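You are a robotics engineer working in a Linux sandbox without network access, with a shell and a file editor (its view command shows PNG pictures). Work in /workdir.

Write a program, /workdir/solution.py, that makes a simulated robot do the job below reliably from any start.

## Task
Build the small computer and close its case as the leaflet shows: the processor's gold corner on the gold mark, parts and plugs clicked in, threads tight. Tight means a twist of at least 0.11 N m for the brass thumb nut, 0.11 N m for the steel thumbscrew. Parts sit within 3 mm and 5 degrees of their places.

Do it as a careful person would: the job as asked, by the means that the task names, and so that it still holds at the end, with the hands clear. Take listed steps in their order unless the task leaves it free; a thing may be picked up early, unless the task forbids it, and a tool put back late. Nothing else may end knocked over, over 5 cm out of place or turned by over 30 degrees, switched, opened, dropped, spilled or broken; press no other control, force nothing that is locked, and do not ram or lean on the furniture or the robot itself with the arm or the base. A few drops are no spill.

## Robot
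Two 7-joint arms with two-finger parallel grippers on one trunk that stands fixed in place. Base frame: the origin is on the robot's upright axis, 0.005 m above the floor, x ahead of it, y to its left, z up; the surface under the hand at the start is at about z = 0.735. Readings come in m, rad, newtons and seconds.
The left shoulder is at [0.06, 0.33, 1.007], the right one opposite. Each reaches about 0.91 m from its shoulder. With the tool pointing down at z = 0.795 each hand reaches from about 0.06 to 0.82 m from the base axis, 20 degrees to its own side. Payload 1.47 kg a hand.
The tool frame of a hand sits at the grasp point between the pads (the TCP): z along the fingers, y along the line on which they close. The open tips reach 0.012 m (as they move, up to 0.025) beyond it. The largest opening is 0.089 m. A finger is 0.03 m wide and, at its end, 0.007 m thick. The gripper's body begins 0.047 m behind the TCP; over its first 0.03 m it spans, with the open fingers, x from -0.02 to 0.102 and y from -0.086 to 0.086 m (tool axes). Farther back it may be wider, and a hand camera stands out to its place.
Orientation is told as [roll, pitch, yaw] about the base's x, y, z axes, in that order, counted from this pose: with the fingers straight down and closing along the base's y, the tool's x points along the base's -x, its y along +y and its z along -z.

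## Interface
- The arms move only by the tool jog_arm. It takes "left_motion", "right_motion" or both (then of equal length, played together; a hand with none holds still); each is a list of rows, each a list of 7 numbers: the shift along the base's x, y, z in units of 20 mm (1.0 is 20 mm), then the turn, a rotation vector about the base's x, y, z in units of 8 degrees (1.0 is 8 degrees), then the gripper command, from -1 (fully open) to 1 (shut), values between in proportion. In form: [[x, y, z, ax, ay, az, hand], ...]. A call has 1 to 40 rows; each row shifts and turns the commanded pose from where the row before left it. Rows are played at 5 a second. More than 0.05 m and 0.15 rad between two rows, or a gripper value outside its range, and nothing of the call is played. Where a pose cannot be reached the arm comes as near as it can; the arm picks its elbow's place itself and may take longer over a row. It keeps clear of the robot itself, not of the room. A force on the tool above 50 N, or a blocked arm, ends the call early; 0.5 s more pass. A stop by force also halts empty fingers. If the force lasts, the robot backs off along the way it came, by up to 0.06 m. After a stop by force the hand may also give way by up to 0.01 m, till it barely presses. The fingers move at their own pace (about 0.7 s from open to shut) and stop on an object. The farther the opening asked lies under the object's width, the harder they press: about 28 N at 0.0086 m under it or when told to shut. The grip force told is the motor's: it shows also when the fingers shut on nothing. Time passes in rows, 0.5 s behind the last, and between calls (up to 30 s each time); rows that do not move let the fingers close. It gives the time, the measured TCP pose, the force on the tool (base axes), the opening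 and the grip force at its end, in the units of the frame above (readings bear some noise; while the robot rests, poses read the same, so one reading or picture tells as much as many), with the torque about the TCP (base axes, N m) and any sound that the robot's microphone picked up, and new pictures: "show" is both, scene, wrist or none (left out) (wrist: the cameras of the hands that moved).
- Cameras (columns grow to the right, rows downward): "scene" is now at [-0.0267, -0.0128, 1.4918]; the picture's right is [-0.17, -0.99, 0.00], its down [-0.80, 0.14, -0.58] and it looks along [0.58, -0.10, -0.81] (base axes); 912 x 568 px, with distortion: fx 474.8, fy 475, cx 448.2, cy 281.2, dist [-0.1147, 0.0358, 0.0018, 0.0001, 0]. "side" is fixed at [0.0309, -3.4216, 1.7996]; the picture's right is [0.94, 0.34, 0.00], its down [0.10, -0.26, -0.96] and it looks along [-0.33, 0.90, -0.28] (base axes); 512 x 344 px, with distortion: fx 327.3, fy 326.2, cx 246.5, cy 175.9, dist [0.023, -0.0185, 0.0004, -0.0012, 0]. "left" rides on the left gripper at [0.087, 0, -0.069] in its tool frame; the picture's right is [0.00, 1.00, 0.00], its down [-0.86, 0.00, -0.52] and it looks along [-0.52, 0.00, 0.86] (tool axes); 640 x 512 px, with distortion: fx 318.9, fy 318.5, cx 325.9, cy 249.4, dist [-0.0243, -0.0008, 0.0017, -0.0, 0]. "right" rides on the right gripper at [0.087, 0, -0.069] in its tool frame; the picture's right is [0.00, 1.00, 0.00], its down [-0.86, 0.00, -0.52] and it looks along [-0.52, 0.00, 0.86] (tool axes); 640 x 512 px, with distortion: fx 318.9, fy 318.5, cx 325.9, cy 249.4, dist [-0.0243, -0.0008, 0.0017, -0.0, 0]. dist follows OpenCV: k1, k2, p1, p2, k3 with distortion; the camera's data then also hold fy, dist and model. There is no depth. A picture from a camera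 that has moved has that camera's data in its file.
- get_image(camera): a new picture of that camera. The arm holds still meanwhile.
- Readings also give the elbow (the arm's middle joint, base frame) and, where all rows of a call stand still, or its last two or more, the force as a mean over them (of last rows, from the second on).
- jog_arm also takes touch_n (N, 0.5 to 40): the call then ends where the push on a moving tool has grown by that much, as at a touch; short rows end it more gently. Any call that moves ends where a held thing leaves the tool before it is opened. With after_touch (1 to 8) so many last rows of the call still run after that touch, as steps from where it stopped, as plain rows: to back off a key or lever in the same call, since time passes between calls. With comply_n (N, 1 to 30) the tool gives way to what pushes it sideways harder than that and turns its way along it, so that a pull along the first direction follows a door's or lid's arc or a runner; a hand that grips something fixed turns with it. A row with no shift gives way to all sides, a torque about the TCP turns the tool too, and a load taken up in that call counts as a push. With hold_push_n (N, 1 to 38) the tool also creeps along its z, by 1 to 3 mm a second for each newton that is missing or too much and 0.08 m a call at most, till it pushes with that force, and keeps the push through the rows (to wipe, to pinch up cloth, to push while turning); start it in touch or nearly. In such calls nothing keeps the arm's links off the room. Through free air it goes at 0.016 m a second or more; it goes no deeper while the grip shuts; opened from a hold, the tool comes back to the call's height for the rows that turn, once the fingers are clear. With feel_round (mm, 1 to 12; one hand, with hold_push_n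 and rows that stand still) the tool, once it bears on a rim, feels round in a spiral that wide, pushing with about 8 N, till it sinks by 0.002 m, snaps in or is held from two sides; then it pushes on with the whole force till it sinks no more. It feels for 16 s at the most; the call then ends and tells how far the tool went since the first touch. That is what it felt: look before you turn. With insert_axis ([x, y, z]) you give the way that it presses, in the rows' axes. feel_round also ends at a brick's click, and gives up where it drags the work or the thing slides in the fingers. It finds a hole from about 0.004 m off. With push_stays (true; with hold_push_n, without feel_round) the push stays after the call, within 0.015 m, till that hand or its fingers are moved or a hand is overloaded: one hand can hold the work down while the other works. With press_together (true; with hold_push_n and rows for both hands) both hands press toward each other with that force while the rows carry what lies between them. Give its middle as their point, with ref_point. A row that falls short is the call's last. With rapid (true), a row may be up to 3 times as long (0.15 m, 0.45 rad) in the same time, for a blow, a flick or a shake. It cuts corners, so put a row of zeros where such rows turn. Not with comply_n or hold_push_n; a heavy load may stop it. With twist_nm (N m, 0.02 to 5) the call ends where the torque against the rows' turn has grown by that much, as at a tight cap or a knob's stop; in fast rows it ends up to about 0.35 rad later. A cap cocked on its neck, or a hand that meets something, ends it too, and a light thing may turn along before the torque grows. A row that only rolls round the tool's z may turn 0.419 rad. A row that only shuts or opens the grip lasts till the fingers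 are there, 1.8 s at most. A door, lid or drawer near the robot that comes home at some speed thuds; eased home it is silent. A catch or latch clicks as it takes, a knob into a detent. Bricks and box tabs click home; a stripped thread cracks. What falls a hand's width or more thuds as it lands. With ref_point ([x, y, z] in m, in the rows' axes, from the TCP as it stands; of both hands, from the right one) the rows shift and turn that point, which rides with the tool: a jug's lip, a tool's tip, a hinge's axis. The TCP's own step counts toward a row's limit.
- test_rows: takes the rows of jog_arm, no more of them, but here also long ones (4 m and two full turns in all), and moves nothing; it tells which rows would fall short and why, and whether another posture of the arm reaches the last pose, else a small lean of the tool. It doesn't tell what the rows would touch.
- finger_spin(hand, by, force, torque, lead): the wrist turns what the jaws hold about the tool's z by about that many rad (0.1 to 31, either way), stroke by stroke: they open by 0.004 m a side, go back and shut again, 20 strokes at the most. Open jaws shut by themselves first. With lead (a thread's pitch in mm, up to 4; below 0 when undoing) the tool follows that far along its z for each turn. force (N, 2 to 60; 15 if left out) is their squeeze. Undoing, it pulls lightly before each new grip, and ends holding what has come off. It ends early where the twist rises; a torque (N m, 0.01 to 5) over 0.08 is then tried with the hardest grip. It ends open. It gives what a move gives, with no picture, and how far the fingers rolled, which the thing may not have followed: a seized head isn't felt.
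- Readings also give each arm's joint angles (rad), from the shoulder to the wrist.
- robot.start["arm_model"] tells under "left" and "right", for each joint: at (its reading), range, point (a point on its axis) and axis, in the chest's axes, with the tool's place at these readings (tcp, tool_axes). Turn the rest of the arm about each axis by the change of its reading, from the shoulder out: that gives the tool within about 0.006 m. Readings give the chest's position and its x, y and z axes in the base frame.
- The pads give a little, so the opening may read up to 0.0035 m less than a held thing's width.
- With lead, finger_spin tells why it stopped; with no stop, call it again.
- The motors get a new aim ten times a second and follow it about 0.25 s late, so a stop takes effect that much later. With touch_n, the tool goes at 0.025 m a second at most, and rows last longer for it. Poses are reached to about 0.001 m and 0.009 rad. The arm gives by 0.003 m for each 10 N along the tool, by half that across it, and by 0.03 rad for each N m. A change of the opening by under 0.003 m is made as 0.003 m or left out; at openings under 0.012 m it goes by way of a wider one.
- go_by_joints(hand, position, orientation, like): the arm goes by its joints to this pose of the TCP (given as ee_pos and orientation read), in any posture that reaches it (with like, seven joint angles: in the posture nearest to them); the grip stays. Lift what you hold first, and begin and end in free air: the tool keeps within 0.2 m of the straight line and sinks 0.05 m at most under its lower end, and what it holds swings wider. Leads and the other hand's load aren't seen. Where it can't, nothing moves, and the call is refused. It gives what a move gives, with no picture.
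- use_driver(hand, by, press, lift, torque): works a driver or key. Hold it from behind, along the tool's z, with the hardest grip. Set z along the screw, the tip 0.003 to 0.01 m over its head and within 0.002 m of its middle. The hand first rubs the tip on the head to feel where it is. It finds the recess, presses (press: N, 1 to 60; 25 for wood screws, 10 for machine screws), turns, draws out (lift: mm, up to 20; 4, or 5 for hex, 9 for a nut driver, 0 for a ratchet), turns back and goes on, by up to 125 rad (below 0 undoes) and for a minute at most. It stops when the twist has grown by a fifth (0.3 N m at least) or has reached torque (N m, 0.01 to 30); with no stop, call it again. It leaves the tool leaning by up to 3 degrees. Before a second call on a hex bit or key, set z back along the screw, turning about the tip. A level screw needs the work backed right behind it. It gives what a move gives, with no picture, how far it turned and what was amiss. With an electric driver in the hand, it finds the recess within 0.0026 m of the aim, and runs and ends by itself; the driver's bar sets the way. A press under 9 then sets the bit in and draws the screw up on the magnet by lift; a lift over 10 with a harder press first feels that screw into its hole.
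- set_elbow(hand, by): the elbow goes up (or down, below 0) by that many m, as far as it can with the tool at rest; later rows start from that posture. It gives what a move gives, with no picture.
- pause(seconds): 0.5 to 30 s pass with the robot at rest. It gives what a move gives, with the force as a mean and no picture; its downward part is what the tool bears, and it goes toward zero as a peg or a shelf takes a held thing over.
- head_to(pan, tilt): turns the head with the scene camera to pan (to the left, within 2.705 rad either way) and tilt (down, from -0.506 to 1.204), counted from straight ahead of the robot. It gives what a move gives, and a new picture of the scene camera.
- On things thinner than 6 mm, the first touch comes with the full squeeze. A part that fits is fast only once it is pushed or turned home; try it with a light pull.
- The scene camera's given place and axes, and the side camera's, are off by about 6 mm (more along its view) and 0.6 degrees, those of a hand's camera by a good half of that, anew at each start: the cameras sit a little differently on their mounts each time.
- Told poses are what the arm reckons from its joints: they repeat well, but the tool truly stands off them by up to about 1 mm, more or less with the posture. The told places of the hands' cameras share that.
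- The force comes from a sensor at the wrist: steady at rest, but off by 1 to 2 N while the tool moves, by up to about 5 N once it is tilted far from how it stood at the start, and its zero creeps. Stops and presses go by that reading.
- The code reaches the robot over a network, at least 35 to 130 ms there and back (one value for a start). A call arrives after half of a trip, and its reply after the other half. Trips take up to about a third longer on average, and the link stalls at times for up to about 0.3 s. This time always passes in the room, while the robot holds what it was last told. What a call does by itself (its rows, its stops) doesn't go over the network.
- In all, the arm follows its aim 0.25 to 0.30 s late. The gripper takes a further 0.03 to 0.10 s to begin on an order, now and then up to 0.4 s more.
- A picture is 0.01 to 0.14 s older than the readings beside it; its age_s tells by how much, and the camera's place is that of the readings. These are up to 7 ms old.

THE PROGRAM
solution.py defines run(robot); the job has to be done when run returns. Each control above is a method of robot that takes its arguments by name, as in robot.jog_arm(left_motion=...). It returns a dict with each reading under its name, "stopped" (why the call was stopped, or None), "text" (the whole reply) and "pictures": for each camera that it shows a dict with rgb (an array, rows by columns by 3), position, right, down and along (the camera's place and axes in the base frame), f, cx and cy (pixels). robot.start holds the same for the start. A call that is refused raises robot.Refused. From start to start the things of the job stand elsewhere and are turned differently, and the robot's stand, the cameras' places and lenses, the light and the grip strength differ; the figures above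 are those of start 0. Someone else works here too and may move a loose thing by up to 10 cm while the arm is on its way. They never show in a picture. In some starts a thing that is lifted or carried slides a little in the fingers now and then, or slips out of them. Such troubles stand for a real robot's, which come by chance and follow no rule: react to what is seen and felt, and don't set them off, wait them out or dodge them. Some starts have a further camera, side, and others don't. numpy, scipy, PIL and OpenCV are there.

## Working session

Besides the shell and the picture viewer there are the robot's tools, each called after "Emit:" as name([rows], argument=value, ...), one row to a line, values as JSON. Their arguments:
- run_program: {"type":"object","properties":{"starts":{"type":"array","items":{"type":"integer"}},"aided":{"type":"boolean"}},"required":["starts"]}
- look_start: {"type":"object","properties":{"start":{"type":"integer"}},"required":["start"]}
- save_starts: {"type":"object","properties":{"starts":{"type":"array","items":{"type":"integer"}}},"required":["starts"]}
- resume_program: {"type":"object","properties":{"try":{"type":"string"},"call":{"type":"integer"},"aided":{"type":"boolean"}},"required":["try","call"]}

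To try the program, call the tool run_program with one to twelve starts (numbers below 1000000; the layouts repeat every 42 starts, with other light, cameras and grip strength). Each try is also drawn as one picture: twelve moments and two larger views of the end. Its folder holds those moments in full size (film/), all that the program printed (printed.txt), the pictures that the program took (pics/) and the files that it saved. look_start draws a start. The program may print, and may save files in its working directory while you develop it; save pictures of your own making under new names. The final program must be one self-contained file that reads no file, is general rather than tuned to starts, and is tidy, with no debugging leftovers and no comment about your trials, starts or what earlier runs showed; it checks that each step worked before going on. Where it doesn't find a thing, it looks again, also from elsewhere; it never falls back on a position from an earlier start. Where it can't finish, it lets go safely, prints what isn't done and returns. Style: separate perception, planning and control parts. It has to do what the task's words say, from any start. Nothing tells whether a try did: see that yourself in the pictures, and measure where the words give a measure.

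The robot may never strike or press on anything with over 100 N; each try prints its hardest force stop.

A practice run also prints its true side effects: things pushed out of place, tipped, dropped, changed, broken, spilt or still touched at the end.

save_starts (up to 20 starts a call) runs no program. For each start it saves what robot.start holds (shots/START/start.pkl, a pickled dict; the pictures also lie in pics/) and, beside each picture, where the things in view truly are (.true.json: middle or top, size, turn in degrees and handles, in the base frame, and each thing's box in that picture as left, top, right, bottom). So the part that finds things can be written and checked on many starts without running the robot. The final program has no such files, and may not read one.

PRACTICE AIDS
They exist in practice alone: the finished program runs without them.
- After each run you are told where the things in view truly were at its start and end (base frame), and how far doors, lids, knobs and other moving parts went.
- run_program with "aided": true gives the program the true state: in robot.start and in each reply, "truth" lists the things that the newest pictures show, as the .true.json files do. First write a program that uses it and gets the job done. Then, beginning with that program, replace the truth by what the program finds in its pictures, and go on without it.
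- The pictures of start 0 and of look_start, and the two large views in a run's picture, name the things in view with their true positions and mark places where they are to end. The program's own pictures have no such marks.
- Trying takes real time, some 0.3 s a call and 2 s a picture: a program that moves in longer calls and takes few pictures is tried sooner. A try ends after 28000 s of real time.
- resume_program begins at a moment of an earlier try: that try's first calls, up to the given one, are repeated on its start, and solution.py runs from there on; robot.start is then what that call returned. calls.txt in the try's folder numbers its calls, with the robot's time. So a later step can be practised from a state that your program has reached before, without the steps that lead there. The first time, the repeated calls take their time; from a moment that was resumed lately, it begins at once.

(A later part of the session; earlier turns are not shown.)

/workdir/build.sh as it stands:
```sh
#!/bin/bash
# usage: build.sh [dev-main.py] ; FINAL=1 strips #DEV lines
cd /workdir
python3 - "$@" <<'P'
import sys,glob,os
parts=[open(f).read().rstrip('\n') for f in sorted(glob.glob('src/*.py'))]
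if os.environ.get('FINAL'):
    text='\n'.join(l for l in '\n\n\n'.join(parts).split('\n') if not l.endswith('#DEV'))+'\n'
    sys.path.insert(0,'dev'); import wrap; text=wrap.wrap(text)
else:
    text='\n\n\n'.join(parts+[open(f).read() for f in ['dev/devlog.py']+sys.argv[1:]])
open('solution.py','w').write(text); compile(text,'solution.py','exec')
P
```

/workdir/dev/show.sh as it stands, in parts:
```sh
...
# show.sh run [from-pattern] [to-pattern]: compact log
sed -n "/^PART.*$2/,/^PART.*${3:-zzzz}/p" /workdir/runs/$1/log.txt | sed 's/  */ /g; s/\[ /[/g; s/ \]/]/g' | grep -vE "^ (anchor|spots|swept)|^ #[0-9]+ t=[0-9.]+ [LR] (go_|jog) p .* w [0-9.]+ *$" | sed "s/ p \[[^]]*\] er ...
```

Emit:
run_program(starts=[33,35,37,146,149,152])

```text
start 33: the program ran to its end; ended at 1092 s after 545 calls; force stops 0; side effects: none; picture: runs/041_start33/film.png
truly, at the start (base frame, m): black case hood middle [0.383, -0.341, 0.811], turned -85.0 degrees; square processor middle [0.26, 0.149, 0.753], turned -93.0 degrees; low fan cooler middle [0.308, 0.333, 0.755], turned 178.0 degrees; blue memory module middle [0.532, 0.425, 0.757], turned -97.0 degrees; blue memory module middle [0.527, 0.387, 0.757], turned -97.0 degrees; green network card middle [0.523, 0.339, 0.778], turned -97.0 degrees; red sound card middle [0.517, 0.293, 0.778], turned -97.0 degrees; solid-state disk middle [0.384, 0.506, 0.79], turned -64.0 degrees; solid-state disk middle [0.348, 0.489, 0.79], turned -64.0 degrees; solid-state disk middle [0.312, 0.471, 0.79], turned -64.0 degrees; clock cell middle [0.257, 0.092, 0.749], turned -93.0 degrees; brass thumb nut middle [0.268, 0.243, 0.742], turned 57.0 degrees; brass thumb nut middle [0.206, 0.092, 0.742], turned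 -17.0 degrees; orange heat sink middle [0.227, 0.397, 0.745], turned -146.0 degrees; white case fan middle [0.368, 0.301, 0.765], turned -88.0 degrees; black power plug middle [0.481, -0.104, 0.786], turned 89.0 degrees
truly, at the end (base frame, m): black case hood middle [0.429, 0.044, 0.817], turned -91.0 degrees; square processor middle [0.26, 0.149, 0.753], turned -93.0 degrees; low fan cooler middle [0.308, 0.333, 0.755], turned 178.0 degrees; blue memory module middle [0.532, 0.425, 0.757], turned -97.0 degrees; blue memory module middle [0.527, 0.387, 0.757], turned -97.0 degrees; green network card middle [0.523, 0.339, 0.778], turned -97.0 degrees; red sound card middle [0.517, 0.293, 0.778], turned -97.0 degrees; solid-state disk middle [0.332, -0.081, 0.797], turned -91.0 degrees; solid-state disk middle [0.362, -0.081, 0.797], turned -91.0 degrees; solid-state disk middle [0.392, -0.082, 0.797], turned 89.0 degrees; clock cell middle [0.257, 0.092, 0.749], turned -93.0 degrees; brass thumb nut middle [0.268, 0.243, 0.742], turned 57.0 degrees; brass thumb nut middle [0.206, 0.092, 0.742], turned -17.0 degrees; orange heat sink middle [0.227, 0.397, 0.745], turned -146.0 degrees; white case fan middle [0.368, 0.301, 0.765], turned -88.0 degrees; steel thumbscrew middle [0.529, -0.037, 0.861], turned 3.0 degrees

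start 35: the program ran to its end; ended at 1135 s after 553 calls; force stops 0; side effects: none; picture: runs/041_start35/film.png
truly, at the start (base frame, m): black case hood middle [0.783, -0.336, 0.808], turned -80.0 degrees; square processor middle [0.446, 0.063, 0.751], turned -74.0 degrees; low fan cooler middle [0.448, 0.28, 0.752], turned 27.0 degrees; blue memory module middle [0.598, 0.482, 0.754], turned -72.0 degrees; blue memory module middle [0.61, 0.446, 0.754], turned -72.0 degrees; green network card middle [0.627, 0.4, 0.775], turned -72.0 degrees; red sound card middle [0.641, 0.356, 0.775], turned -72.0 degrees; solid-state disk middle [0.469, 0.449, 0.787], turned -54.0 degrees; solid-state disk middle [0.437, 0.425, 0.787], turned -54.0 degrees; solid-state disk middle [0.404, 0.402, 0.787], turned -54.0 degrees; clock cell middle [0.462, 0.009, 0.746], turned -74.0 degrees; brass thumb nut middle [0.558, 0.227, 0.739], turned 130.0 degrees; brass thumb nut middle [0.374, 0.096, 0.739], turned -122.0 degrees; orange heat sink middle [0.609, 0.281, 0.742], turned -170.0 degrees; white case fan middle [0.686, 0.283, 0.745], turned 177.0 degrees; black power plug middle [0.725, -0.104, 0.784], turned 105.0 degrees
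truly, at the end (base frame, m): black case hood middle [0.636, 0.023, 0.814], turned -75.0 degrees; low fan cooler middle [0.448, 0.28, 0.752], turned 27.0 degrees; blue memory module middle [0.598, 0.482, 0.754], turned -72.0 degrees; blue memory module middle [0.61, 0.446, 0.754], turned -72.0 degrees; green network card middle [0.627, 0.4, 0.775], turned -72.0 degrees; red sound card middle [0.641, 0.356, 0.775], turned -72.0 degrees; solid-state disk middle [0.436, 0.425, 0.787], turned -54.0 degrees; solid-state disk middle [0.404, 0.402, 0.787], turned -54.0 degrees; steel thumbscrew middle [0.753, -0.027, 0.859], turned -90.0 degrees; steel thumbscrew middle [0.714, 0.124, 0.859], turned 160.0 degrees; disk holder middle [0.436, 0.425, 0.747], turned -54.0 degrees

start 37: the program ran to its end; ended at 1284 s after 598 calls; force stops 0; side effects: none; picture: runs/041_start37/film.png
truly, at the start (base frame, m): black case hood middle [0.441, -0.432, 0.822], turned 19.0 degrees; square processor middle [0.406, 0.107, 0.764], turned -103.0 degrees; low fan cooler middle [0.433, 0.296, 0.766], turned 167.0 degrees; blue memory module middle [0.712, 0.346, 0.768], turned -107.0 degrees; blue memory module middle [0.701, 0.31, 0.768], turned -107.0 degrees; green network card middle [0.688, 0.263, 0.789], turned -107.0 degrees; red sound card middle [0.675, 0.219, 0.789], turned -107.0 degrees; solid-state disk middle [0.536, 0.392, 0.801], turned -105.0 degrees; solid-state disk middle [0.497, 0.402, 0.801], turned -105.0 degrees; solid-state disk middle [0.459, 0.412, 0.801], turned -105.0 degrees; clock cell middle [0.393, 0.051, 0.759], turned -103.0 degrees; brass thumb nut middle [0.491, 0.187, 0.753], turned -92.0 degrees; brass thumb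 nut middle [0.309, -0.028, 0.751], turned 99.0 degrees; orange heat sink middle [0.502, 0.272, 0.756], turned -152.0 degrees; white case fan middle [0.721, 0.48, 0.758], turned -22.0 degrees; black power plug middle [0.575, -0.202, 0.797], turned 77.0 degrees
truly, at the end (base frame, m): black case hood middle [0.555, -0.047, 0.828], turned -103.0 degrees; low fan cooler middle [0.433, 0.299, 0.766], turned 170.0 degrees; blue memory module middle [0.712, 0.346, 0.768], turned -107.0 degrees; green network card middle [0.688, 0.263, 0.789], turned -107.0 degrees; red sound card middle [0.675, 0.219, 0.789], turned -107.0 degrees; solid-state disk middle [0.536, 0.392, 0.801], turned -105.0 degrees; solid-state disk middle [0.497, 0.402, 0.801], turned -105.0 degrees; brass thumb nut middle [0.309, -0.028, 0.751], turned 99.0 degrees; white case fan middle [0.721, 0.48, 0.758], turned -22.0 degrees; steel thumbscrew middle [0.636, -0.146, 0.872], turned -177.0 degrees; disk holder middle [0.497, 0.402, 0.761], turned -105.0 degrees

start 146: the program ran to its end; ended at 955 s after 558 calls; force stops 0; side effects: mini disk on the floor; picture: runs/041_start146/film.png
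truly, at the start (base frame, m): black case hood middle [0.556, -0.423, 0.811], turned 172.0 degrees; square processor middle [0.326, 0.063, 0.754], turned -87.0 degrees; low fan cooler middle [0.34, 0.255, 0.755], turned -114.0 degrees; blue memory module middle [0.504, 0.399, 0.757], turned -73.0 degrees; blue memory module middle [0.515, 0.363, 0.757], turned -73.0 degrees; green network card middle [0.531, 0.316, 0.778], turned -73.0 degrees; red sound card middle [0.544, 0.272, 0.778], turned -73.0 degrees; solid-state disk middle [0.394, 0.372, 0.79], turned -87.0 degrees; solid-state disk middle [0.354, 0.37, 0.79], turned -87.0 degrees; solid-state disk middle [0.314, 0.368, 0.79], turned -87.0 degrees; clock cell middle [0.329, 0.006, 0.749], turned -87.0 degrees; brass thumb nut middle [0.319, -0.29, 0.742], turned -49.0 degrees; brass thumb nut middle [0.297, -0.03, 0.744], turned -79.0 degrees; orange heat sink middle [0.654, 0.189, 0.745], turned -157.0 degrees; white case fan middle [0.311, 0.15, 0.748], turned 22.0 degrees; black power plug middle [0.573, -0.187, 0.787], turned 93.0 degrees
truly, at the end (base frame, m): black case hood middle [0.556, -0.423, 0.811], turned 172.0 degrees; square processor middle [0.326, 0.063, 0.754], turned -87.0 degrees; low fan cooler middle [0.35, 0.255, 0.755], turned -140.0 degrees; green network card middle [0.531, 0.316, 0.778], turned -73.0 degrees; red sound card middle [0.544, 0.272, 0.778], turned -73.0 degrees; solid-state disk middle [0.424, -0.174, 0.797], turned -87.0 degrees; solid-state disk middle [0.483, -0.171, 0.797], turned -87.0 degrees; clock cell middle [0.329, 0.006, 0.749], turned -87.0 degrees; brass thumb nut middle [0.319, -0.29, 0.742], turned -49.0 degrees; brass thumb nut middle [0.297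, -0.03, 0.744], turned -79.0 degrees; white case fan middle [0.311, 0.15, 0.748], turned 22.0 degrees; black power plug middle [0.573, -0.187, 0.787], turned 93.0 degrees; red data plug middle [0.523, -0.19, 0.786], turned 144.0 degrees; steel thumbscrew middle [0.3, -0.142, 0.744], turned 25.0 degrees; steel thumbscrew middle [0.381, -0.08, 0.744], turned -170.0 degrees; disk holder middle [0.353, 0.37, 0.75], turned -86.0 degrees
FAILED middle disk Failed('the middle disk was not found')

start 149: the program ran to its end; ended at 361 s after 222 calls; force stops 0; side effects: none; picture: runs/041_start149/film.png
truly, at the start (base frame, m): black case hood middle [0.536, -0.355, 0.814], turned 28.0 degrees; square processor middle [0.3, 0.129, 0.756], turned -87.0 degrees; low fan cooler middle [0.299, 0.314, 0.757], turned -81.0 degrees; blue memory module middle [0.49, 0.482, 0.759], turned -88.0 degrees; blue memory module middle [0.491, 0.444, 0.759], turned -88.0 degrees; green network card middle [0.494, 0.395, 0.78], turned -88.0 degrees; red sound card middle [0.496, 0.349, 0.78], turned -88.0 degrees; solid-state disk middle [0.363, 0.423, 0.792], turned -109.0 degrees; solid-state disk middle [0.325, 0.436, 0.792], turned -109.0 degrees; solid-state disk middle [0.287, 0.449, 0.792], turned -109.0 degrees; clock cell middle [0.303, 0.072, 0.751], turned -87.0 degrees; brass thumb nut middle [0.271, -0.017, 0.745], turned 180.0 degrees; brass thumb nut middle [0.338, -0.022, 0.746], turned 164.0 degrees; orange heat sink middle [0.318, 0.221, 0.747], turned 76.0 degrees; white case fan middle [0.629, 0.294, 0.75], turned -129.0 degrees; black power plug middle [0.546, -0.123, 0.789], turned 93.0 degrees
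truly, at the end (base frame, m): black case hood middle [0.536, -0.355, 0.814], turned 28.0 degrees; square processor middle [0.3, 0.129, 0.756], turned -87.0 degrees; low fan cooler middle [0.299, 0.314, 0.757], turned -81.0 degrees; blue memory module middle [0.489, 0.484, 0.759], turned -88.0 degrees; blue memory module middle [0.491, 0.446, 0.759], turned -88.0 degrees; green network card middle [0.494, 0.396, 0.78], turned -88.0 degrees; red sound card middle [0.497, 0.351, 0.78], turned -87.0 degrees; solid-state disk middle [0.396, -0.109, 0.8], turned 92.0 degrees; solid-state disk middle [0.426, -0.107, 0.8], turned -88.0 degrees; solid-state disk middle [0.456, -0.106, 0.8], turned 93.0 degrees; clock cell middle [0.303, 0.072, 0.751], turned -87.0 degrees; brass thumb nut middle [0.271, -0.017, 0.745], turned 180.0 degrees; brass thumb nut middle [0.338, -0.022, 0.746], turned 164.0 degrees; orange heat sink middle [0.318, 0.221, 0.747], turned 76.0 degrees; white case fan middle [0.629, 0.294, 0.75], turned -129.0 degrees; black power plug middle [0.546, -0.123, 0.789], turned 93.0 degrees

start 152: the program ran to its end; ended at 383 s after 239 calls; force stops 0; side effects: none; picture: runs/041_start152/film.png
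truly, at the start (base frame, m): black case hood middle [0.454, -0.475, 0.811], turned -34.0 degrees; square processor middle [0.328, 0.062, 0.754], turned -99.0 degrees; low fan cooler middle [0.371, 0.281, 0.755], turned 85.0 degrees; blue memory module middle [0.619, 0.374, 0.757], turned -78.0 degrees; blue memory module middle [0.627, 0.337, 0.757], turned -78.0 degrees; green network card middle [0.639, 0.29, 0.778], turned -78.0 degrees; red sound card middle [0.649, 0.245, 0.778], turned -78.0 degrees; solid-state disk middle [0.488, 0.406, 0.79], turned -69.0 degrees; solid-state disk middle [0.45, 0.392, 0.79], turned -69.0 degrees; solid-state disk middle [0.413, 0.378, 0.79], turned -69.0 degrees; clock cell middle [0.319, 0.006, 0.749], turned -99.0 degrees; brass thumb nut middle [0.322, -0.166, 0.742], turned 173.0 degrees; brass thumb nut middle [0.34, -0.129, 0.754], turned -17.0 degrees; orange heat sink middle [0.319, 0.2, 0.745], turned -138.0 degrees; white case fan middle [0.679, 0.043, 0.748], turned -13.0 degrees; black power plug middle [0.518, -0.234, 0.787], turned 81.0 degrees
truly, at the end (base frame, m): black case hood middle [0.454, -0.475, 0.811], turned -34.0 degrees; square processor middle [0.328, 0.062, 0.754], turned -99.0 degrees; low fan cooler middle [0.371, 0.281, 0.755], turned 85.0 degrees; blue memory module middle [0.619, 0.374, 0.757], turned -78.0 degrees; blue memory module middle [0.627, 0.337, 0.757], turned -78.0 degrees; green network card middle [0.639, 0.29, 0.778], turned -78.0 degrees; red sound card middle [0.649, 0.245, 0.778], turned -78.0 degrees; solid-state disk middle [0.374, -0.19, 0.797], turned 81.0 degrees; solid-state disk middle [0.404, -0.195, 0.797], turned 81.0 degrees; solid-state disk middle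 [0.434, -0.199, 0.797], turned -99.0 degrees; clock cell middle [0.319, 0.006, 0.749], turned -99.0 degrees; brass thumb nut middle [0.322, -0.166, 0.742], turned 173.0 degrees; brass thumb nut middle [0.34, -0.129, 0.754], turned -18.0 degrees; orange heat sink middle [0.319, 0.2, 0.745], turned -138.0 degrees; white case fan middle [0.679, 0.043, 0.748], turned -13.0 degrees; black power plug middle [0.518, -0.234, 0.787], turned 81.0 degrees
```

```bash
cd /workdir; for s in 33 35 37 146 149 152; do echo "== $s"; grep -E "PART|FAILED|DROP|pick |hand over|nudge|set aside|GAVE|RESULT" runs/041_start$s/log.txt | sed 's/\[[^]]*\]//g; s/FAILED Failed://; s/width.*//; s/cpu.*//; s/  */ /g' | tr -d '\n' | sed 's/PART/\n/g' | cut -c1-520; echo; done; grep -h "orient.*disk" runs/041_start{37,146}/log.txt | cut -c1-100 | head -40
```

```text
== 33

 rear disk  pick left 0 cost 1.89  pick left 3 cost 0.92  RESULT rear disk 
 middle disk  pick left 0 cost 0.50  RESULT middle disk 
 front disk  pick left 0 cost 0.28  RESULT front disk 
 hood  pick right 1 cost 1.65  RESULT hood 
 left thumbscrew  pick left 17 cost 3.73  hand over 0 cost 3.58 + 0.84  RESULT left thumbscrew 
 right thumbscrew  pick right 13 cost 8.02  pick left 16 cost 3.67  hand over 0 cost 3.57 + 0.88  RESULT right thumbscrew 

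== 35

 data plug  pick right 6 cost 6.27  hand over 3 cost 4.03 + 0.69  RESULT data plug 
 power plug  nudge right FAILED <run_path>.Failed: the fingers have no room to take the hood pick right 2 cost 1.31  pick right 9 cost 6.76  hand over 0 cost 5.52 + 1.33  RESULT power plug 
 front disk  pick left 1 cost 0.07  RESULT front disk 
 hood  pick right 3 cost 2.03  RESULT hood 
 left thumbscrew  pick right 16 cost 3.73  hand over 0 cost 3.71 + 0.98  RESULT left thumbscrew 
 right thumbscrew  pick left 17 cost 5.26  hand over 7 cost 5.24 + 1.02  RESULT right thumbscrew 

== 37

 rear disk  pick left 0 cost 0.11 DROP rear disk FAILED <run_path>.Failed: it slipped out of the fingers pick right 6 cost 4.69  hand over 1 cost 2.82 + 0.54  RESULT rear disk 
 hood  pick right 20 cost 6.45  set aside  nudge right FAILED <run_path>.Failed: the fingers have no room to take the right thumbscrew pick left 20 cost 6.48  set aside  pick right 1 cost 1.50  RESULT hood 
 left thumbscrew  pick left 17 cost 4.97 FAILED <run_path>.Failed: the fingers met something pick right 16 cost 6.10  hand over 7 cost 4.98 + 0.99  RESULT left thumbscrew 
 right thumbscrew  pick left 16 cost 3.56  hand over 0 cost 3.55 + 0.80  RESULT right thumbscrew 

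== 146

 rear disk  pick left 0 cost 1.89 DROP rear disk FAILED <run_path>.Failed: it slipped out of the fingers pick left 0 cost 1.91  RESULT rear disk 
 middle disk  pick left 2 cost 0.96 DROP middle disk FAILED <run_path>.Failed: it slipped out of the fingersFAILED <run_path>.Failed: the middle disk was not foundFAILED <run_path>.Failed: the middle disk was not foundFAILED <run_path>.Failed: the middle disk was not foundFAILED <run_path>.Failed: the middle disk was not foundFAILED <run_path>.Failed: the middle disk was not foundFAILED <run_path>.Failed: the middle disk was not foundFAILED <run_path>.Failed: the middle disk was not foundGAVE UP Traceback (most rec
 front disk  pick left 1 cost 0.20 DROP front disk FAILED <run_path>.Failed: it slipped out of the fingers pick right 6 cost 5.64  hand over 0 cost 2.78 + 0.69  RESULT front disk 

== 149

 rear disk  pick left 2 cost 0.63 DROP rear disk FAILED <run_path>.Failed: it slipped out of the fingers pick left 6 cost 1.66  pick left 6 cost 2.41  RESULT rear disk 
 middle disk  pick left 5 cost 0.73 DROP middle disk FAILED <run_path>.Failed: it slipped out of the fingers pick left 2 cost 0.74  RESULT middle disk 
 front disk  pick left 1 cost 0.70 DROP front disk FAILED <run_path>.Failed: it slipped out of the fingers pick left 0 cost 0.72  pick left 1 cost 0.63  RESULT front disk 

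== 152

 rear disk  pick left 0 cost 0.11 DROP rear disk FAILED <run_path>.Failed: it slipped out of the fingers pick left 1 cost 0.11  RESULT rear disk 
 middle disk  pick left 1 cost 0.26 DROP middle disk FAILED <run_path>.Failed: it slipped out of the fingers pick left 6 cost 5.19  RESULT middle disk 
 front disk  pick left 0 cost 0.26 DROP front disk FAILED <run_path>.Failed: it slipped out of the fingers pick right 6 cost 5.45  hand over 0 cost 2.97 + 0.68  RESULT front disk 

    orient rear disk [0. 0.] [60.  0.]
    orient rear disk [ 43.92 -45.35] [ 43.92 -45.35]
    orient rear disk [ 18.21 -25.43] [ 62.13 -70.78]
    orient rear disk [ 20.35 -35.99] [  82.48 -106.78]
    orient rear disk [ 15.77 -28.08] [  98.25 -134.85]
    orient rear disk [ 11.47 -13.79] [ 109.72 -148.64]
    orient rear disk [0. 0.] [60.  0.]
    orient rear disk [ 2.21 -2.85] [62.21 -2.85]
    orient rear disk [0. 0.] [62.21 -2.85]
    orient rear disk [ 11.75 -13.8 ] [ 73.96 -16.66]
    orient middle disk [0. 0.] [60.  0.]
    orient middle disk [-1.91  2.51] [58.09  2.51]
    orient middle disk [ 1.83 -2.41] [ 1.83 -2.41]
    orient middle disk [-0.25  0.27] [-0.25  0.27]
    orient middle disk [ 1.42 -1.82] [ 1.42 -1.82]
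    orient middle disk [-2.92  2.03] [-4.74  3.45]
    orient middle disk [ 1.05 -1.12] [ 1.05 -1.12]
    orient middle disk [-0.8   1.06] [-0.8   1.06]
    orient front disk [0. 0.] [60.  0.]
    orient front disk [ 38.57 -38.56] [ 38.57 -38.56]
    orient front disk [ 20.63 -15.2 ] [ 59.21 -53.77]
    orient front disk [ 18.08 -10.66] [ 77.29 -64.42]
    orient front disk [ 18.34 -10.81] [ 95.63 -75.24]
    orient front disk [ 7.28 -9.49] [102.91 -84.73]
```

```bash
cd /workdir && FINAL=1 ./build.sh && python3 dev/lint.py && wc -l solution.py && grep -nE "[^.]log\(|#DEV|pickle|note_|save_view" solution.py; python3 -c "
import importlib.util,time,sys
s=importlib.util.spec_from_file_location('s','/workdir/solution.py'); m=importlib.util.module_from_spec(s); sys.modules['s']=m; s.loader.exec_module(m); print('ok')"; cp solution.py backups/final_1603.py; tar czf backups/src_1603.tgz src dev/*.py build.sh; diff backups/final_1400.py solution.py | grep '^>' | cut -c1-130 | head -90; ls -d runs/*start2[0-9][0-9] 2>/dev/null
```

```text
lint done 120
3175 solution.py
ok
>                  evidence=(60, 0), seat=shift_mm(x, y, 11.8), depth=36.2 * MM, rest=1.5 * MM,
> def label_likeness(T, view, scenery):
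>     """How well a view shows a disk's label reaching close to its top, and stopping short of its foot, where a
>     pose has them.
>     """
>     squareness, score = unit(view.eye - T[:3, 3]) @ T[:3, 0], 0
>     for side, end in itertools.product((-1, 1), repeat=2):
>         places = [(3.5 * np.sign(squareness), side * y, 50 + end * z) for y, z in ((26, 39), (27.5, 25), (32.5, 30))]
>         near_end, label, border = surface_colours(DISK, T, places, view, scenery) @ LUMA
>         score += end * (2 * near_end - label - border)
>     return abs(squareness) * score
> 
> 
>             DISK: Markings(turns(2, X, 50), label_likeness, 10),
>         if fit.T is not None and self.held_by(thing):  # a holder also fits fairly well one slot further on
>             beside = [self.search(thing, [fit.T @ shift(*0.04 * way[:3, 0])], 0.008, 15, views) for way in turns(4)]
>             fit = max(fit, *beside, key=lambda fit: fit.support)
> UNDER_HANDLE = -0.01, 0, 0.1183  # on the hood's top
> # likewise, behind a handle over the origin
> HOOK_GRIPS = [grip for x, z, lean in ((-50, 5, 20), (-62, 8, 33), (-75, 11, 45))
>               for grip in pinch((x, 0, z), -bearing(0, lean), Y, 0, lean / 60)]
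>     def drag_stance(self, part, steps, tops, ways_to_press):
>         """The stance for the first of some steps that a part has room for, with the finger tips at one of some
>         places on its top.
>         """
>         scenery = scene.scenery(part, scene.bench)
>         for step, top in itertools.product(filter(is_open, steps), tops):
>             frame = inverse(part.T) @ facing(Z, step, top)
>             grips = [Grip(frame @ grip.T, 0, 10 * grip.cost) for grip in ways_to_press]
>             stance = cheapest(stance for hand, grip in itertools.product(self.hands, grips)
>                               for stance in self.stances(part, part.T, hand, grip, backward,
>                                                          [shift(*step) @ part.T], part.twins[:1]))
>             if stance:
>                 return stance
>         return None
> 
>     def dragging(self, part):
>         """The stance for dragging a part by its top, a little way to where it has more room."""
>         scene, placed = self.scene, part.placed
>         scenery, points = scene.scenery(part, scene.bench), placed.inner_points(100)
>         length = max(part.T[:3, :3].T * part.bounds.half.T * (1, 1, 0), key=np.linalg.norm)
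> 
>         return self.drag_stance(part, steps, [top for top in tops if top[2] > scene.level], DRAG_GRIPS)
> 
>     def hood_dragging(self):
>         """The stance for drawing the hood nearer if it stands far out, with the fingers hooked behind its handle."""
>         hood = self.scene.hood
>         inward = self.hands[1].kinematics.shoulder - hood.centre
>         way = hood.T[:3, 0] * np.sign(inward @ hood.T[:3, 0])
>         steps = [distance * way for distance in (0.085, 0.06, 0.045) if np.linalg.norm(inward) > 0.68]
>         return self.drag_stance(hood, steps, [apply(hood.T, UNDER_HANDLE)], HOOK_GRIPS)
>                 if part is self.scene.hood:
>                     self.drag(part, self.planner.hood_dragging(), 20)
>                 elif not part.home and self.planner.is_free(part) and self.confirm_neighbours(part):
>                     self.drag(part, self.planner.dragging(part), 12)
>     def drag(self, part, stance, most):
>         """Drags a loose part by a pull of at most so many newtons, with the finger tips pressed lightly on its top."""
>                 hand.touch(step, most, 0.02)
>         """Moves the hood if it stands over a part or too close to it.
> 
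>         After many failures a cramped grip is tried as well.
>         """
>             bearable = CRAMPED_COST - 1 if part.attempts < ATTEMPTS / 2 or part.attempts % 2 else 3 * DESPERATE_COST
>             if cost > bearable and cost > planner.picking_cost(part, shift(y=-1) @ hood.T) + 1:
```

Emit:
run_program(starts=[210,214,218,222,226,230,234,238,243,247])

```text
start 210: the program ran to its end; ended at 2538 s after 1381 calls; force stops 0; side effects: none; picture: runs/042_start210/film.png
truly, at the start (base frame, m): black case hood middle [0.526, -0.434, 0.811], turned 178.0 degrees; square processor middle [0.415, 0.077, 0.753], turned -104.0 degrees; low fan cooler middle [0.462, 0.261, 0.755], turned -102.0 degrees; blue memory module middle [0.751, 0.386, 0.757], turned -113.0 degrees; blue memory module middle [0.737, 0.351, 0.757], turned -113.0 degrees; green network card middle [0.719, 0.306, 0.778], turned -113.0 degrees; red sound card middle [0.702, 0.263, 0.778], turned -113.0 degrees; solid-state disk middle [0.552, 0.373, 0.79], turned -108.0 degrees; solid-state disk middle [0.514, 0.386, 0.79], turned -108.0 degrees; solid-state disk middle [0.476, 0.398, 0.79], turned -108.0 degrees; clock cell middle [0.401, 0.022, 0.749], turned -104.0 degrees; brass thumb nut middle [0.733, 0.145, 0.742], turned -134.0 degrees; brass thumb nut middle [0.366, 0.149, 0.742], turned -28.0 degrees; orange heat sink middle [0.612, 0.466, 0.745], turned -45.0 degrees; white case fan middle [0.555, 0.182, 0.747], turned 76.0 degrees; black power plug middle [0.572, -0.214, 0.786], turned 76.0 degrees
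truly, at the end (base frame, m): black case hood middle [0.554, -0.058, 0.817], turned -104.0 degrees; low fan cooler middle [0.561, -0.006, 0.782], turned -104.0 degrees; red sound card middle [0.635, 0.027, 0.789], turned -103.0 degrees; clock cell middle [0.485, 0.035, 0.761], turned -104.0 degrees; steel thumbscrew middle [0.634, -0.158, 0.861], turned -136.0 degrees; steel thumbscrew middle [0.67, -0.007, 0.861], turned -14.0 degrees; disk holder middle [0.513, 0.386, 0.75], turned -108.0 degrees
The computer is built and its case is closed.

start 214: the program ran to its end; ended at 3157 s after 1602 calls; force stops 0; side effects: none; picture: runs/042_start214/film.png
truly, at the start (base frame, m): black case hood middle [0.637, -0.426, 0.822], turned 81.0 degrees; square processor middle [0.363, 0.107, 0.765], turned -74.0 degrees; low fan cooler middle [0.443, 0.553, 0.766], turned -34.0 degrees; blue memory module middle [0.598, 0.405, 0.768], turned -74.0 degrees; blue memory module middle [0.609, 0.369, 0.768], turned -74.0 degrees; green network card middle [0.624, 0.322, 0.789], turned -74.0 degrees; red sound card middle [0.636, 0.278, 0.789], turned -74.0 degrees; solid-state disk middle [0.457, 0.417, 0.801], turned -46.0 degrees; solid-state disk middle [0.428, 0.39, 0.801], turned -46.0 degrees; solid-state disk middle [0.399, 0.362, 0.801], turned -46.0 degrees; clock cell middle [0.379, 0.052, 0.76], turned -74.0 degrees; brass thumb nut middle [0.405, -0.135, 0.754], turned 9.0 degrees; brass thumb nut middle [0.46, -0.185, 0.753], turned 108.0 degrees; orange heat sink middle [0.405, 0.239, 0.756], turned -22.0 degrees; white case fan middle [0.739, 0.071, 0.759], turned 99.0 degrees; black power plug middle [0.66, -0.105, 0.798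], turned 104.0 degrees
truly, at the end (base frame, m): black case hood middle [0.545, 0.015, 0.828], turned -76.0 degrees; low fan cooler middle [0.527, 0.063, 0.793], turned 104.0 degrees; blue memory module middle [0.545, -0.011, 0.779], turned -76.0 degrees; green network card middle [0.568, 0.166, 0.8], turned -76.0 degrees; red sound card middle [0.578, 0.127, 0.8], turned -75.0 degrees; solid-state disk middle [0.483, -0.13, 0.808], turned -76.0 degrees; solid-state disk middle [0.512, -0.123, 0.808], turned 103.0 degrees; solid-state disk middle [0.541, -0.116, 0.808], turned -76.0 degrees; white case fan middle [0.633, 0.062, 0.826], turned -76.0 degrees; steel thumbscrew middle [0.625, 0.114, 0.873], turned 98.0 degrees; steel thumbscrew middle [0.662, -0.038, 0.873], turned 35.0 degrees; disk holder middle [0.427, 0.389, 0.761], turned -47.0 degrees; card holder middle [0.617, 0.336, 0.76], turned -74.0 degrees
The computer is built and its case is closed.

start 218: the program ran to its end; ended at 2634 s after 1434 calls; force stops 0; side effects: none; picture: runs/042_start218/film.png
truly, at the start (base frame, m): black case hood middle [0.606, -0.389, 0.816], turned 175.0 degrees; square processor middle [0.489, 0.135, 0.759], turned -104.0 degrees; low fan cooler middle [0.611, 0.315, 0.76], turned -106.0 degrees; blue memory module middle [0.807, 0.393, 0.762], turned -100.0 degrees; green network card middle [0.801, 0.345, 0.783], turned -100.0 degrees; red sound card middle [0.793, 0.299, 0.783], turned -100.0 degrees; solid-state disk middle [0.653, 0.469, 0.795], turned -80.0 degrees; solid-state disk middle [0.614, 0.462, 0.795], turned -80.0 degrees; solid-state disk middle [0.574, 0.455, 0.795], turned -80.0 degrees; clock cell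 middle [0.475, 0.08, 0.754], turned -104.0 degrees; brass thumb nut middle [0.514, 0.366, 0.747], turned -54.0 degrees; brass thumb nut middle [0.48, -0.034, 0.747], turned -8.0 degrees; orange heat sink middle [0.51, 0.281, 0.75], turned -34.0 degrees; white case fan middle [0.578, 0.241, 0.753], turned -8.0 degrees; black power plug middle [0.658, -0.164, 0.792], turned 76.0 degrees; red data plug middle [0.609, -0.152, 0.79], turned 130.0 degrees
truly, at the end (base frame, m): black case hood middle [0.639, -0.007, 0.822], turned -104.0 degrees; low fan cooler middle [0.647, 0.043, 0.787], turned -104.0 degrees; red sound card middle [0.722, 0.076, 0.794], turned -103.0 degrees; solid-state disk middle [0.577, -0.122, 0.802], turned 76.0 degrees; orange heat sink middle [0.61, 0.131, 0.767], turned -105.0 degrees; white case fan middle [0.741, -0.007, 0.82], turned -104.0 degrees; steel thumbscrew middle [0.757, 0.043, 0.867], turned 157.0 degrees; steel thumbscrew middle [0.72, -0.109, 0.867], turned 93.0 degrees
The computer is built and its case is closed.

start 222: the program ran to its end; ended at 2786 s after 1473 calls; force stops 0; side effects: none; picture: runs/042_start222/film.png
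truly, at the start (base frame, m): black case hood middle [0.492, -0.406, 0.81], turned -5.0 degrees; square processor middle [0.395, 0.131, 0.752], turned -99.0 degrees; low fan cooler middle [0.428, 0.25, 0.754], turned 68.0 degrees; blue memory module middle [0.674, 0.451, 0.756], turned -81.0 degrees; blue memory module middle [0.68, 0.414, 0.756], turned -81.0 degrees; green network card middle [0.689, 0.366, 0.777], turned -81.0 degrees; red sound card middle [0.696, 0.32, 0.777], turned -81.0 degrees; solid-state disk middle [0.504, 0.435, 0.789], turned -97.0 degrees; solid-state disk middle [0.464, 0.44, 0.789], turned -97.0 degrees; solid-state disk middle [0.425, 0.446, 0.789], turned -97.0 degrees; clock cell middle [0.386, 0.075, 0.748], turned -99.0 degrees; brass thumb nut middle [0.494, -0.241, 0.741], turned 97.0 degrees; brass thumb nut middle [0.338, -0.199, 0.741], turned 55.0 degrees; orange heat sink middle [0.561, 0.241, 0.744], turned -124.0 degrees; white case fan middle [0.658, 0.224, 0.746], turned 106.0 degrees; black power plug middle [0.583, -0.167, 0.785], turned 81.0 degrees
truly, at the end (base frame, m): black case hood middle [0.553, -0.014, 0.816], turned -100.0 degrees; green network card middle [0.635, 0.117, 0.788], turned -99.0 degrees; steel thumbscrew middle [0.666, 0.046, 0.86], turned 116.0 degrees; steel thumbscrew middle [0.64, -0.107, 0.86], turned -69.0 degrees; disk holder middle [0.463, 0.441, 0.749], turned -97.0 degrees
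The computer is built and its case is closed.

start 226: the program ran to its end; ended at 2652 s after 1373 calls; force stops 0; side effects: none; picture: runs/042_start226/film.png
truly, at the start (base frame, m): black case hood middle [0.561, -0.414, 0.812], turned -109.0 degrees; square processor middle [0.337, 0.128, 0.754], turned -98.0 degrees; low fan cooler middle [0.398, 0.274, 0.756], turned -13.0 degrees; blue memory module middle [0.566, 0.44, 0.758], turned -96.0 degrees; blue memory module middle [0.562, 0.402, 0.758], turned -96.0 degrees; green network card middle [0.558, 0.353, 0.779], turned -96.0 degrees; red sound card middle [0.553, 0.308, 0.779], turned -96.0 degrees; solid-state disk middle [0.426, 0.427, 0.791], turned -100.0 degrees; solid-state disk middle [0.386, 0.434, 0.791], turned -100.0 degrees; solid-state disk middle [0.347, 0.441, 0.791], turned -100.0 degrees; clock cell middle [0.33, 0.072, 0.75], turned -98.0 degrees; brass thumb nut middle [0.551, 0.234, 0.743], turned -153.0 degrees; brass thumb nut middle [0.247, 0.015, 0.74], turned 60.0 degrees; orange heat sink middle [0.659, 0.195, 0.746], turned -142.0 degrees; white case fan middle [0.465, 0.216, 0.766], turned -90.0 degrees; black power plug middle [0.526, -0.166, 0.787], turned 82.0 degrees
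truly, at the end (base frame, m): black case hood middle [0.492, -0.013, 0.818], turned -98.0 degrees; low fan cooler middle [0.494, 0.038, 0.783], turned 83.0 degrees; red sound card middle [0.564, 0.079, 0.79], turned -97.0 degrees; white case fan middle [0.592, -0.001, 0.816], turned -98.0 degrees; disk holder middle [0.386, 0.434, 0.751], turned -99.0 degrees; card holder middle [0.558, 0.37, 0.749], turned -96.0 degrees
The computer is built and its case is closed.

start 230: the program ran to its end; ended at 2765 s after 1458 calls; force stops 0; side effects: none; picture: runs/042_start230/film.png
truly, at the start (base frame, m): black case hood middle [0.556, -0.423, 0.811], turned 172.0 degrees; square processor middle [0.326, 0.063, 0.754], turned -87.0 degrees; low fan cooler middle [0.34, 0.255, 0.755], turned -114.0 degrees; blue memory module middle [0.504, 0.399, 0.757], turned -73.0 degrees; blue memory module middle [0.515, 0.363, 0.757], turned -73.0 degrees; green network card middle [0.531, 0.316, 0.778], turned -73.0 degrees; red sound card middle [0.544, 0.272, 0.778], turned -73.0 degrees; solid-state disk middle [0.394, 0.372, 0.79], turned -87.0 degrees; solid-state disk middle [0.354, 0.37, 0.79], turned -87.0 degrees; solid-state disk middle [0.314, 0.368, 0.79], turned -87.0 degrees; clock cell middle [0.329, 0.006, 0.749], turned -87.0 degrees; brass thumb nut middle [0.319, -0.29, 0.742], turned -49.0 degrees; brass thumb nut middle [0.297, -0.03, 0.744], turned -79.0 degrees; orange heat sink middle [0.654, 0.189, 0.745], turned -157.0 degrees; white case fan middle [0.311, 0.15, 0.748], turned 22.0 degrees; black power plug middle [0.573, -0.187, 0.787], turned 93.0 degrees
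truly, at the end (base frame, m): black case hood middle [0.509, -0.043, 0.817], turned -87.0 degrees; low fan cooler middle [0.503, 0.008, 0.782], turned -87.0 degrees; blue memory module middle [0.506, -0.068, 0.768], turned -87.0 degrees; green network card middle [0.562, 0.101, 0.789], turned -87.0 degrees; red sound card middle [0.564, 0.061, 0.789], turned -87.0 degrees; solid-state disk middle [0.423, -0.174, 0.797], turned -87.0 degrees; solid-state disk middle [0.453, -0.172, 0.797], turned -87.0 degrees; solid-state disk middle [0.483, -0.171, 0.797], turned -87.0 degrees; orange heat sink middle [0.442, 0.081, 0.762], turned -87.0 degrees; black power plug middle [0.533, -0.096, 0.768], turned 93.0 degrees; steel thumbscrew middle [0.608, 0.039, 0.862], turned -37.0 degrees; steel thumbscrew middle [0.616, -0.117, 0.862], turned 148.0 degrees; disk holder middle [0.353, 0.37, 0.75], turned -87.0 degrees; card holder middle [0.524, 0.331, 0.749], turned -73.0 degrees
The computer is built and its case is closed.

start 234: the program ran to its end; ended at 2595 s after 1409 calls; force stops 0; side effects: none; picture: runs/042_start234/film.png
truly, at the start (base frame, m): black case hood middle [0.614, -0.364, 0.81], turned -177.0 degrees; square processor middle [0.325, 0.111, 0.753], turned -78.0 degrees; low fan cooler middle [0.321, 0.317, 0.754], turned -89.0 degrees; blue memory module middle [0.44, 0.514, 0.756], turned -73.0 degrees; blue memory module middle [0.451, 0.478, 0.756], turned -73.0 degrees; green network card middle [0.467, 0.431, 0.777], turned -73.0 degrees; red sound card middle [0.481, 0.388, 0.777], turned -73.0 degrees; solid-state disk middle [0.309, 0.469, 0.789], turned -70.0 degrees; solid-state disk middle [0.272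, 0.455, 0.789], turned -70.0 degrees; solid-state disk middle [0.234, 0.442, 0.789], turned -70.0 degrees; clock cell middle [0.336, 0.055, 0.748], turned -78.0 degrees; brass thumb nut middle [0.27, 0.071, 0.74], turned 77.0 degrees; brass thumb nut middle [0.407, -0.192, 0.742], turned -148.0 degrees; orange heat sink middle [0.322, 0.238, 0.744], turned -71.0 degrees; white case fan middle [0.578, 0.293, 0.747], turned -174.0 degrees; black power plug middle [0.608, -0.098, 0.786], turned 102.0 degrees
truly, at the end (base frame, m): black case hood middle [0.524, 0.034, 0.816], turned -78.0 degrees; low fan cooler middle [0.508, 0.084, 0.781], turned 101.0 degrees; green network card middle [0.553, 0.185, 0.789], turned -78.0 degrees; red sound card middle [0.561, 0.146, 0.789], turned -78.0 degrees; solid-state disk middle [0.458, -0.108, 0.797], turned -78.0 degrees; steel thumbscrew middle [0.64, -0.022, 0.861], turned 156.0 degrees; card holder middle [0.46, 0.447, 0.748], turned -72.0 degrees; disk holder middle [0.272, 0.455, 0.749], turned -69.0 degrees
The computer is built and its case is closed.

start 238: the program ran to its end; ended at 2660 s after 1433 calls; force stops 0; side effects: none; picture: runs/042_start238/film.png
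truly, at the start (base frame, m): black case hood middle [0.566, -0.413, 0.825], turned -109.0 degrees; square processor middle [0.307, 0.108, 0.767], turned -87.0 degrees; low fan cooler middle [0.368, 0.418, 0.769], turned -78.0 degrees; blue memory module middle [0.522, 0.582, 0.771], turned -85.0 degrees; blue memory module middle [0.526, 0.545, 0.771], turned -85.0 degrees; green network card middle [0.532, 0.496, 0.792], turned -85.0 degrees; red sound card middle [0.536, 0.45, 0.792], turned -85.0 degrees; solid-state disk middle [0.384, 0.524, 0.804], turned -108.0 degrees; solid-state disk middle [0.346, 0.537, 0.804], turned -108.0 degrees; solid-state disk middle [0.309, 0.549, 0.804], turned -108.0 degrees; clock cell middle [0.31, 0.051, 0.763], turned -87.0 degrees; brass thumb nut middle [0.292, 0.185, 0.756], turned 98.0 degrees; brass thumb nut middle [0.282, 0.282, 0.756], turned -7.0 degrees; orange heat sink middle [0.346, 0.321, 0.759], turned -132.0 degrees; white case fan middle [0.576, 0.339, 0.761], turned 21.0 degrees; black power plug middle [0.549, -0.052, 0.8], turned 91.0 degrees
truly, at the end (base frame, m): black case hood middle [0.491, 0.093, 0.831], turned -89.0 degrees; low fan cooler middle [0.486, 0.145, 0.796], turned 91.0 degrees; blue memory module middle [0.487, 0.069, 0.782], turned -89.0 degrees; green network card middle [0.549, 0.236, 0.803], turned -90.0 degrees; red sound card middle [0.55, 0.196, 0.803], turned -88.0 degrees; white case fan middle [0.589, 0.121, 0.829], turned -89.0 degrees; steel thumbscrew middle [0.595, 0.017, 0.875], turned -32.0 degrees; steel thumbscrew middle [0.592, 0.173, 0.875], turned -39.0 degrees; disk holder middle [0.346, 0.537, 0.764], turned -109.0 degrees; card holder middle [0.528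, 0.512, 0.762], turned -85.0 degrees
The computer is built and its case is closed.

start 243: the program ran to its end; ended at 2673 s after 1432 calls; force stops 0; side effects: none; picture: runs/042_start243/film.png
truly, at the start (base frame, m): black case hood middle [0.383, -0.341, 0.811], turned -85.0 degrees; square processor middle [0.26, 0.149, 0.753], turned -93.0 degrees; low fan cooler middle [0.308, 0.333, 0.755], turned 178.0 degrees; blue memory module middle [0.532, 0.425, 0.757], turned -97.0 degrees; blue memory module middle [0.527, 0.387, 0.757], turned -97.0 degrees; green network card middle [0.523, 0.339, 0.778], turned -97.0 degrees; red sound card middle [0.517, 0.293, 0.778], turned -97.0 degrees; solid-state disk middle [0.384, 0.506, 0.79], turned -64.0 degrees; solid-state disk middle [0.348, 0.489, 0.79], turned -64.0 degrees; solid-state disk middle [0.312, 0.471, 0.79], turned -64.0 degrees; clock cell middle [0.257, 0.092, 0.749], turned -93.0 degrees; brass thumb nut middle [0.268, 0.243, 0.742], turned 57.0 degrees; brass thumb nut middle [0.206, 0.092, 0.742], turned -17.0 degrees; orange heat sink middle [0.227, 0.397, 0.745], turned -146.0 degrees; white case fan middle [0.368, 0.301, 0.765], turned -88.0 degrees; black power plug middle [0.481, -0.104, 0.786], turned 89.0 degrees
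truly, at the end (base frame, m): black case hood middle [0.428, 0.041, 0.817], turned -91.0 degrees; green network card middle [0.491, 0.183, 0.789], turned -91.0 degrees; red sound card middle [0.49, 0.143, 0.789], turned -91.0 degrees; solid-state disk middle [0.332, -0.081, 0.797], turned -91.0 degrees; solid-state disk middle [0.362, -0.082, 0.797], turned 90.0 degrees; solid-state disk middle [0.392, -0.082, 0.797], turned 89.0 degrees; white case fan middle [0.527, 0.067, 0.815], turned -91.0 degrees; steel thumbscrew middle [0.532, 0.119, 0.861], turned -122.0 degrees; steel thumbscrew middle [0.529, -0.037, 0.861], turned 16.0 degrees; card holder middle [0.523, 0.354, 0.748], turned -97.0 degrees; disk holder middle [0.347, 0.488, 0.75], turned -64.0 degrees
The computer is built and its case is closed.

start 247: the program ran to its end; ended at 2923 s after 1529 calls; force stops 0; side effects: none; picture: runs/042_start247/film.png
truly, at the start (base frame, m): black case hood middle [0.441, -0.432, 0.822], turned 19.0 degrees; square processor middle [0.406, 0.107, 0.764], turned -103.0 degrees; low fan cooler middle [0.433, 0.296, 0.766], turned 167.0 degrees; blue memory module middle [0.712, 0.346, 0.768], turned -107.0 degrees; blue memory module middle [0.701, 0.31, 0.768], turned -107.0 degrees; green network card middle [0.688, 0.263, 0.789], turned -107.0 degrees; red sound card middle [0.675, 0.219, 0.789], turned -107.0 degrees; solid-state disk middle [0.536, 0.392, 0.801], turned -105.0 degrees; solid-state disk middle [0.497, 0.402, 0.801], turned -105.0 degrees; solid-state disk middle [0.459, 0.412, 0.801], turned -105.0 degrees; clock cell middle [0.393, 0.051, 0.759], turned -103.0 degrees; brass thumb nut middle [0.491,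 0.187, 0.753], turned -92.0 degrees; brass thumb nut middle [0.309, -0.028, 0.751], turned 99.0 degrees; orange heat sink middle [0.502, 0.272, 0.756], turned -152.0 degrees; white case fan middle [0.721, 0.48, 0.758], turned -22.0 degrees; black power plug middle [0.575, -0.202, 0.797], turned 77.0 degrees
truly, at the end (base frame, m): black case hood middle [0.555, -0.047, 0.828], turned -103.0 degrees; low fan cooler middle [0.561, 0.005, 0.793], turned -103.0 degrees; red sound card middle [0.635, 0.039, 0.8], turned -102.0 degrees; steel thumbscrew middle [0.671, 0.006, 0.872], turned 7.0 degrees; steel thumbscrew middle [0.636, -0.146, 0.872], turned 153.0 degrees; disk holder middle [0.497, 0.402, 0.761], turned -105.0 degrees
The computer is built and its case is closed.
```

```bash
cd /workdir; cmp solution.py backups/final_1603.py && echo same; ls runs | tail -14; ls runs/042_start226 runs/042_start226/film; cat runs/042_start226/printed.txt; cat dev/pics.py
```

```text
same
041_start152
041_start33
041_start35
041_start37
042_start210
042_start214
042_start218
042_start222
042_start226
042_start230
042_start234
042_start238
042_start243
042_start247
runs/042_start226:
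calls.txt
film
film.png
pics
printed.txt
solution.py

runs/042_start226/film:
00_0s.png
01_52s.png
02_160s.png
03_253s.png
04_395s.png
05_607s.png
06_928s.png
07_1145s.png
08_1411s.png
09_1736s.png
10_2249s.png
11_2652s.png
The computer is built and its case is closed.
import json
def pic_list(run):
    return sorted((int(os.path.basename(f).split('_')[0]),os.path.basename(f).split('_')[1][:-4]) for f in glob.glob(f'/workdir/runs/{run}/pics/*.png') if not os.path.basename(f).startswith('000'))
def pic_view(run,n,side,mounts,width=0):
    b=f'/workdir/runs/{run}/pics/{n:03d}_{side}'; d=json.load(open(b+'.json')); d['rgb']=cv2.imread(b+'.png')[...,::-1]
    v=View(d,mounts[side],FLOOR[:0]); v.tool=v.told@inverse(CAMERA_ON_TOOL); v.blinds=gripper_shape(width).at(v.tool); v.n,v.side,v.name=n,side,f'{n}_{side}'; return v
def resurvey(run,parts=False):
    global note_fit
    note_fit=lambda *a:None
    M={'left':np.eye(4),'right':np.eye(4)}; L=pic_list(run); S=Scene(parts_in_order()); V=[pic_view(run,*a,M) for a in L[:26]]
    k=next(i for i in range(4) if S.find_case([V[i]]))
    touch=[i for i,v in enumerate(V) if v.tool[2,3]<S.level+0.06][:2]
    views=V[k+1:touch[0]]; S.calibrate(views,(7,7,8),(.3,.3,2)); S.find_fixtures(views)
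    for i in touch: V[i].touch=apply(V[i].tool,Z*tip_reach(0))
    S.calibrate(views+[V[i] for i in touch],1.5,0.2)
    if parts:
        for p in sorted(S.parts,key=lambda p:-np.prod(p.bounds.half)):
            if p.T is None: S.find(p,views)
    pickle.dump((M,[t.T for t in S.things]),open(f'/tmp/{run}.pkl','wb')); return S,M,views
def reload(run,upto=None):
    global note_fit
    note_fit=lambda *a:None
    M,F=pickle.load(open(f'/tmp/{run}.pkl','rb')); S=Scene(parts_in_order())
    for t,T in zip(S.things,F): t.T=T
    for p in S.parts:
        if upto is None or upto in p.name: break
        p.T=S.case.T@p.seat; p.seated=True; p.home=('case',p.seat)
    return S,M,p
```

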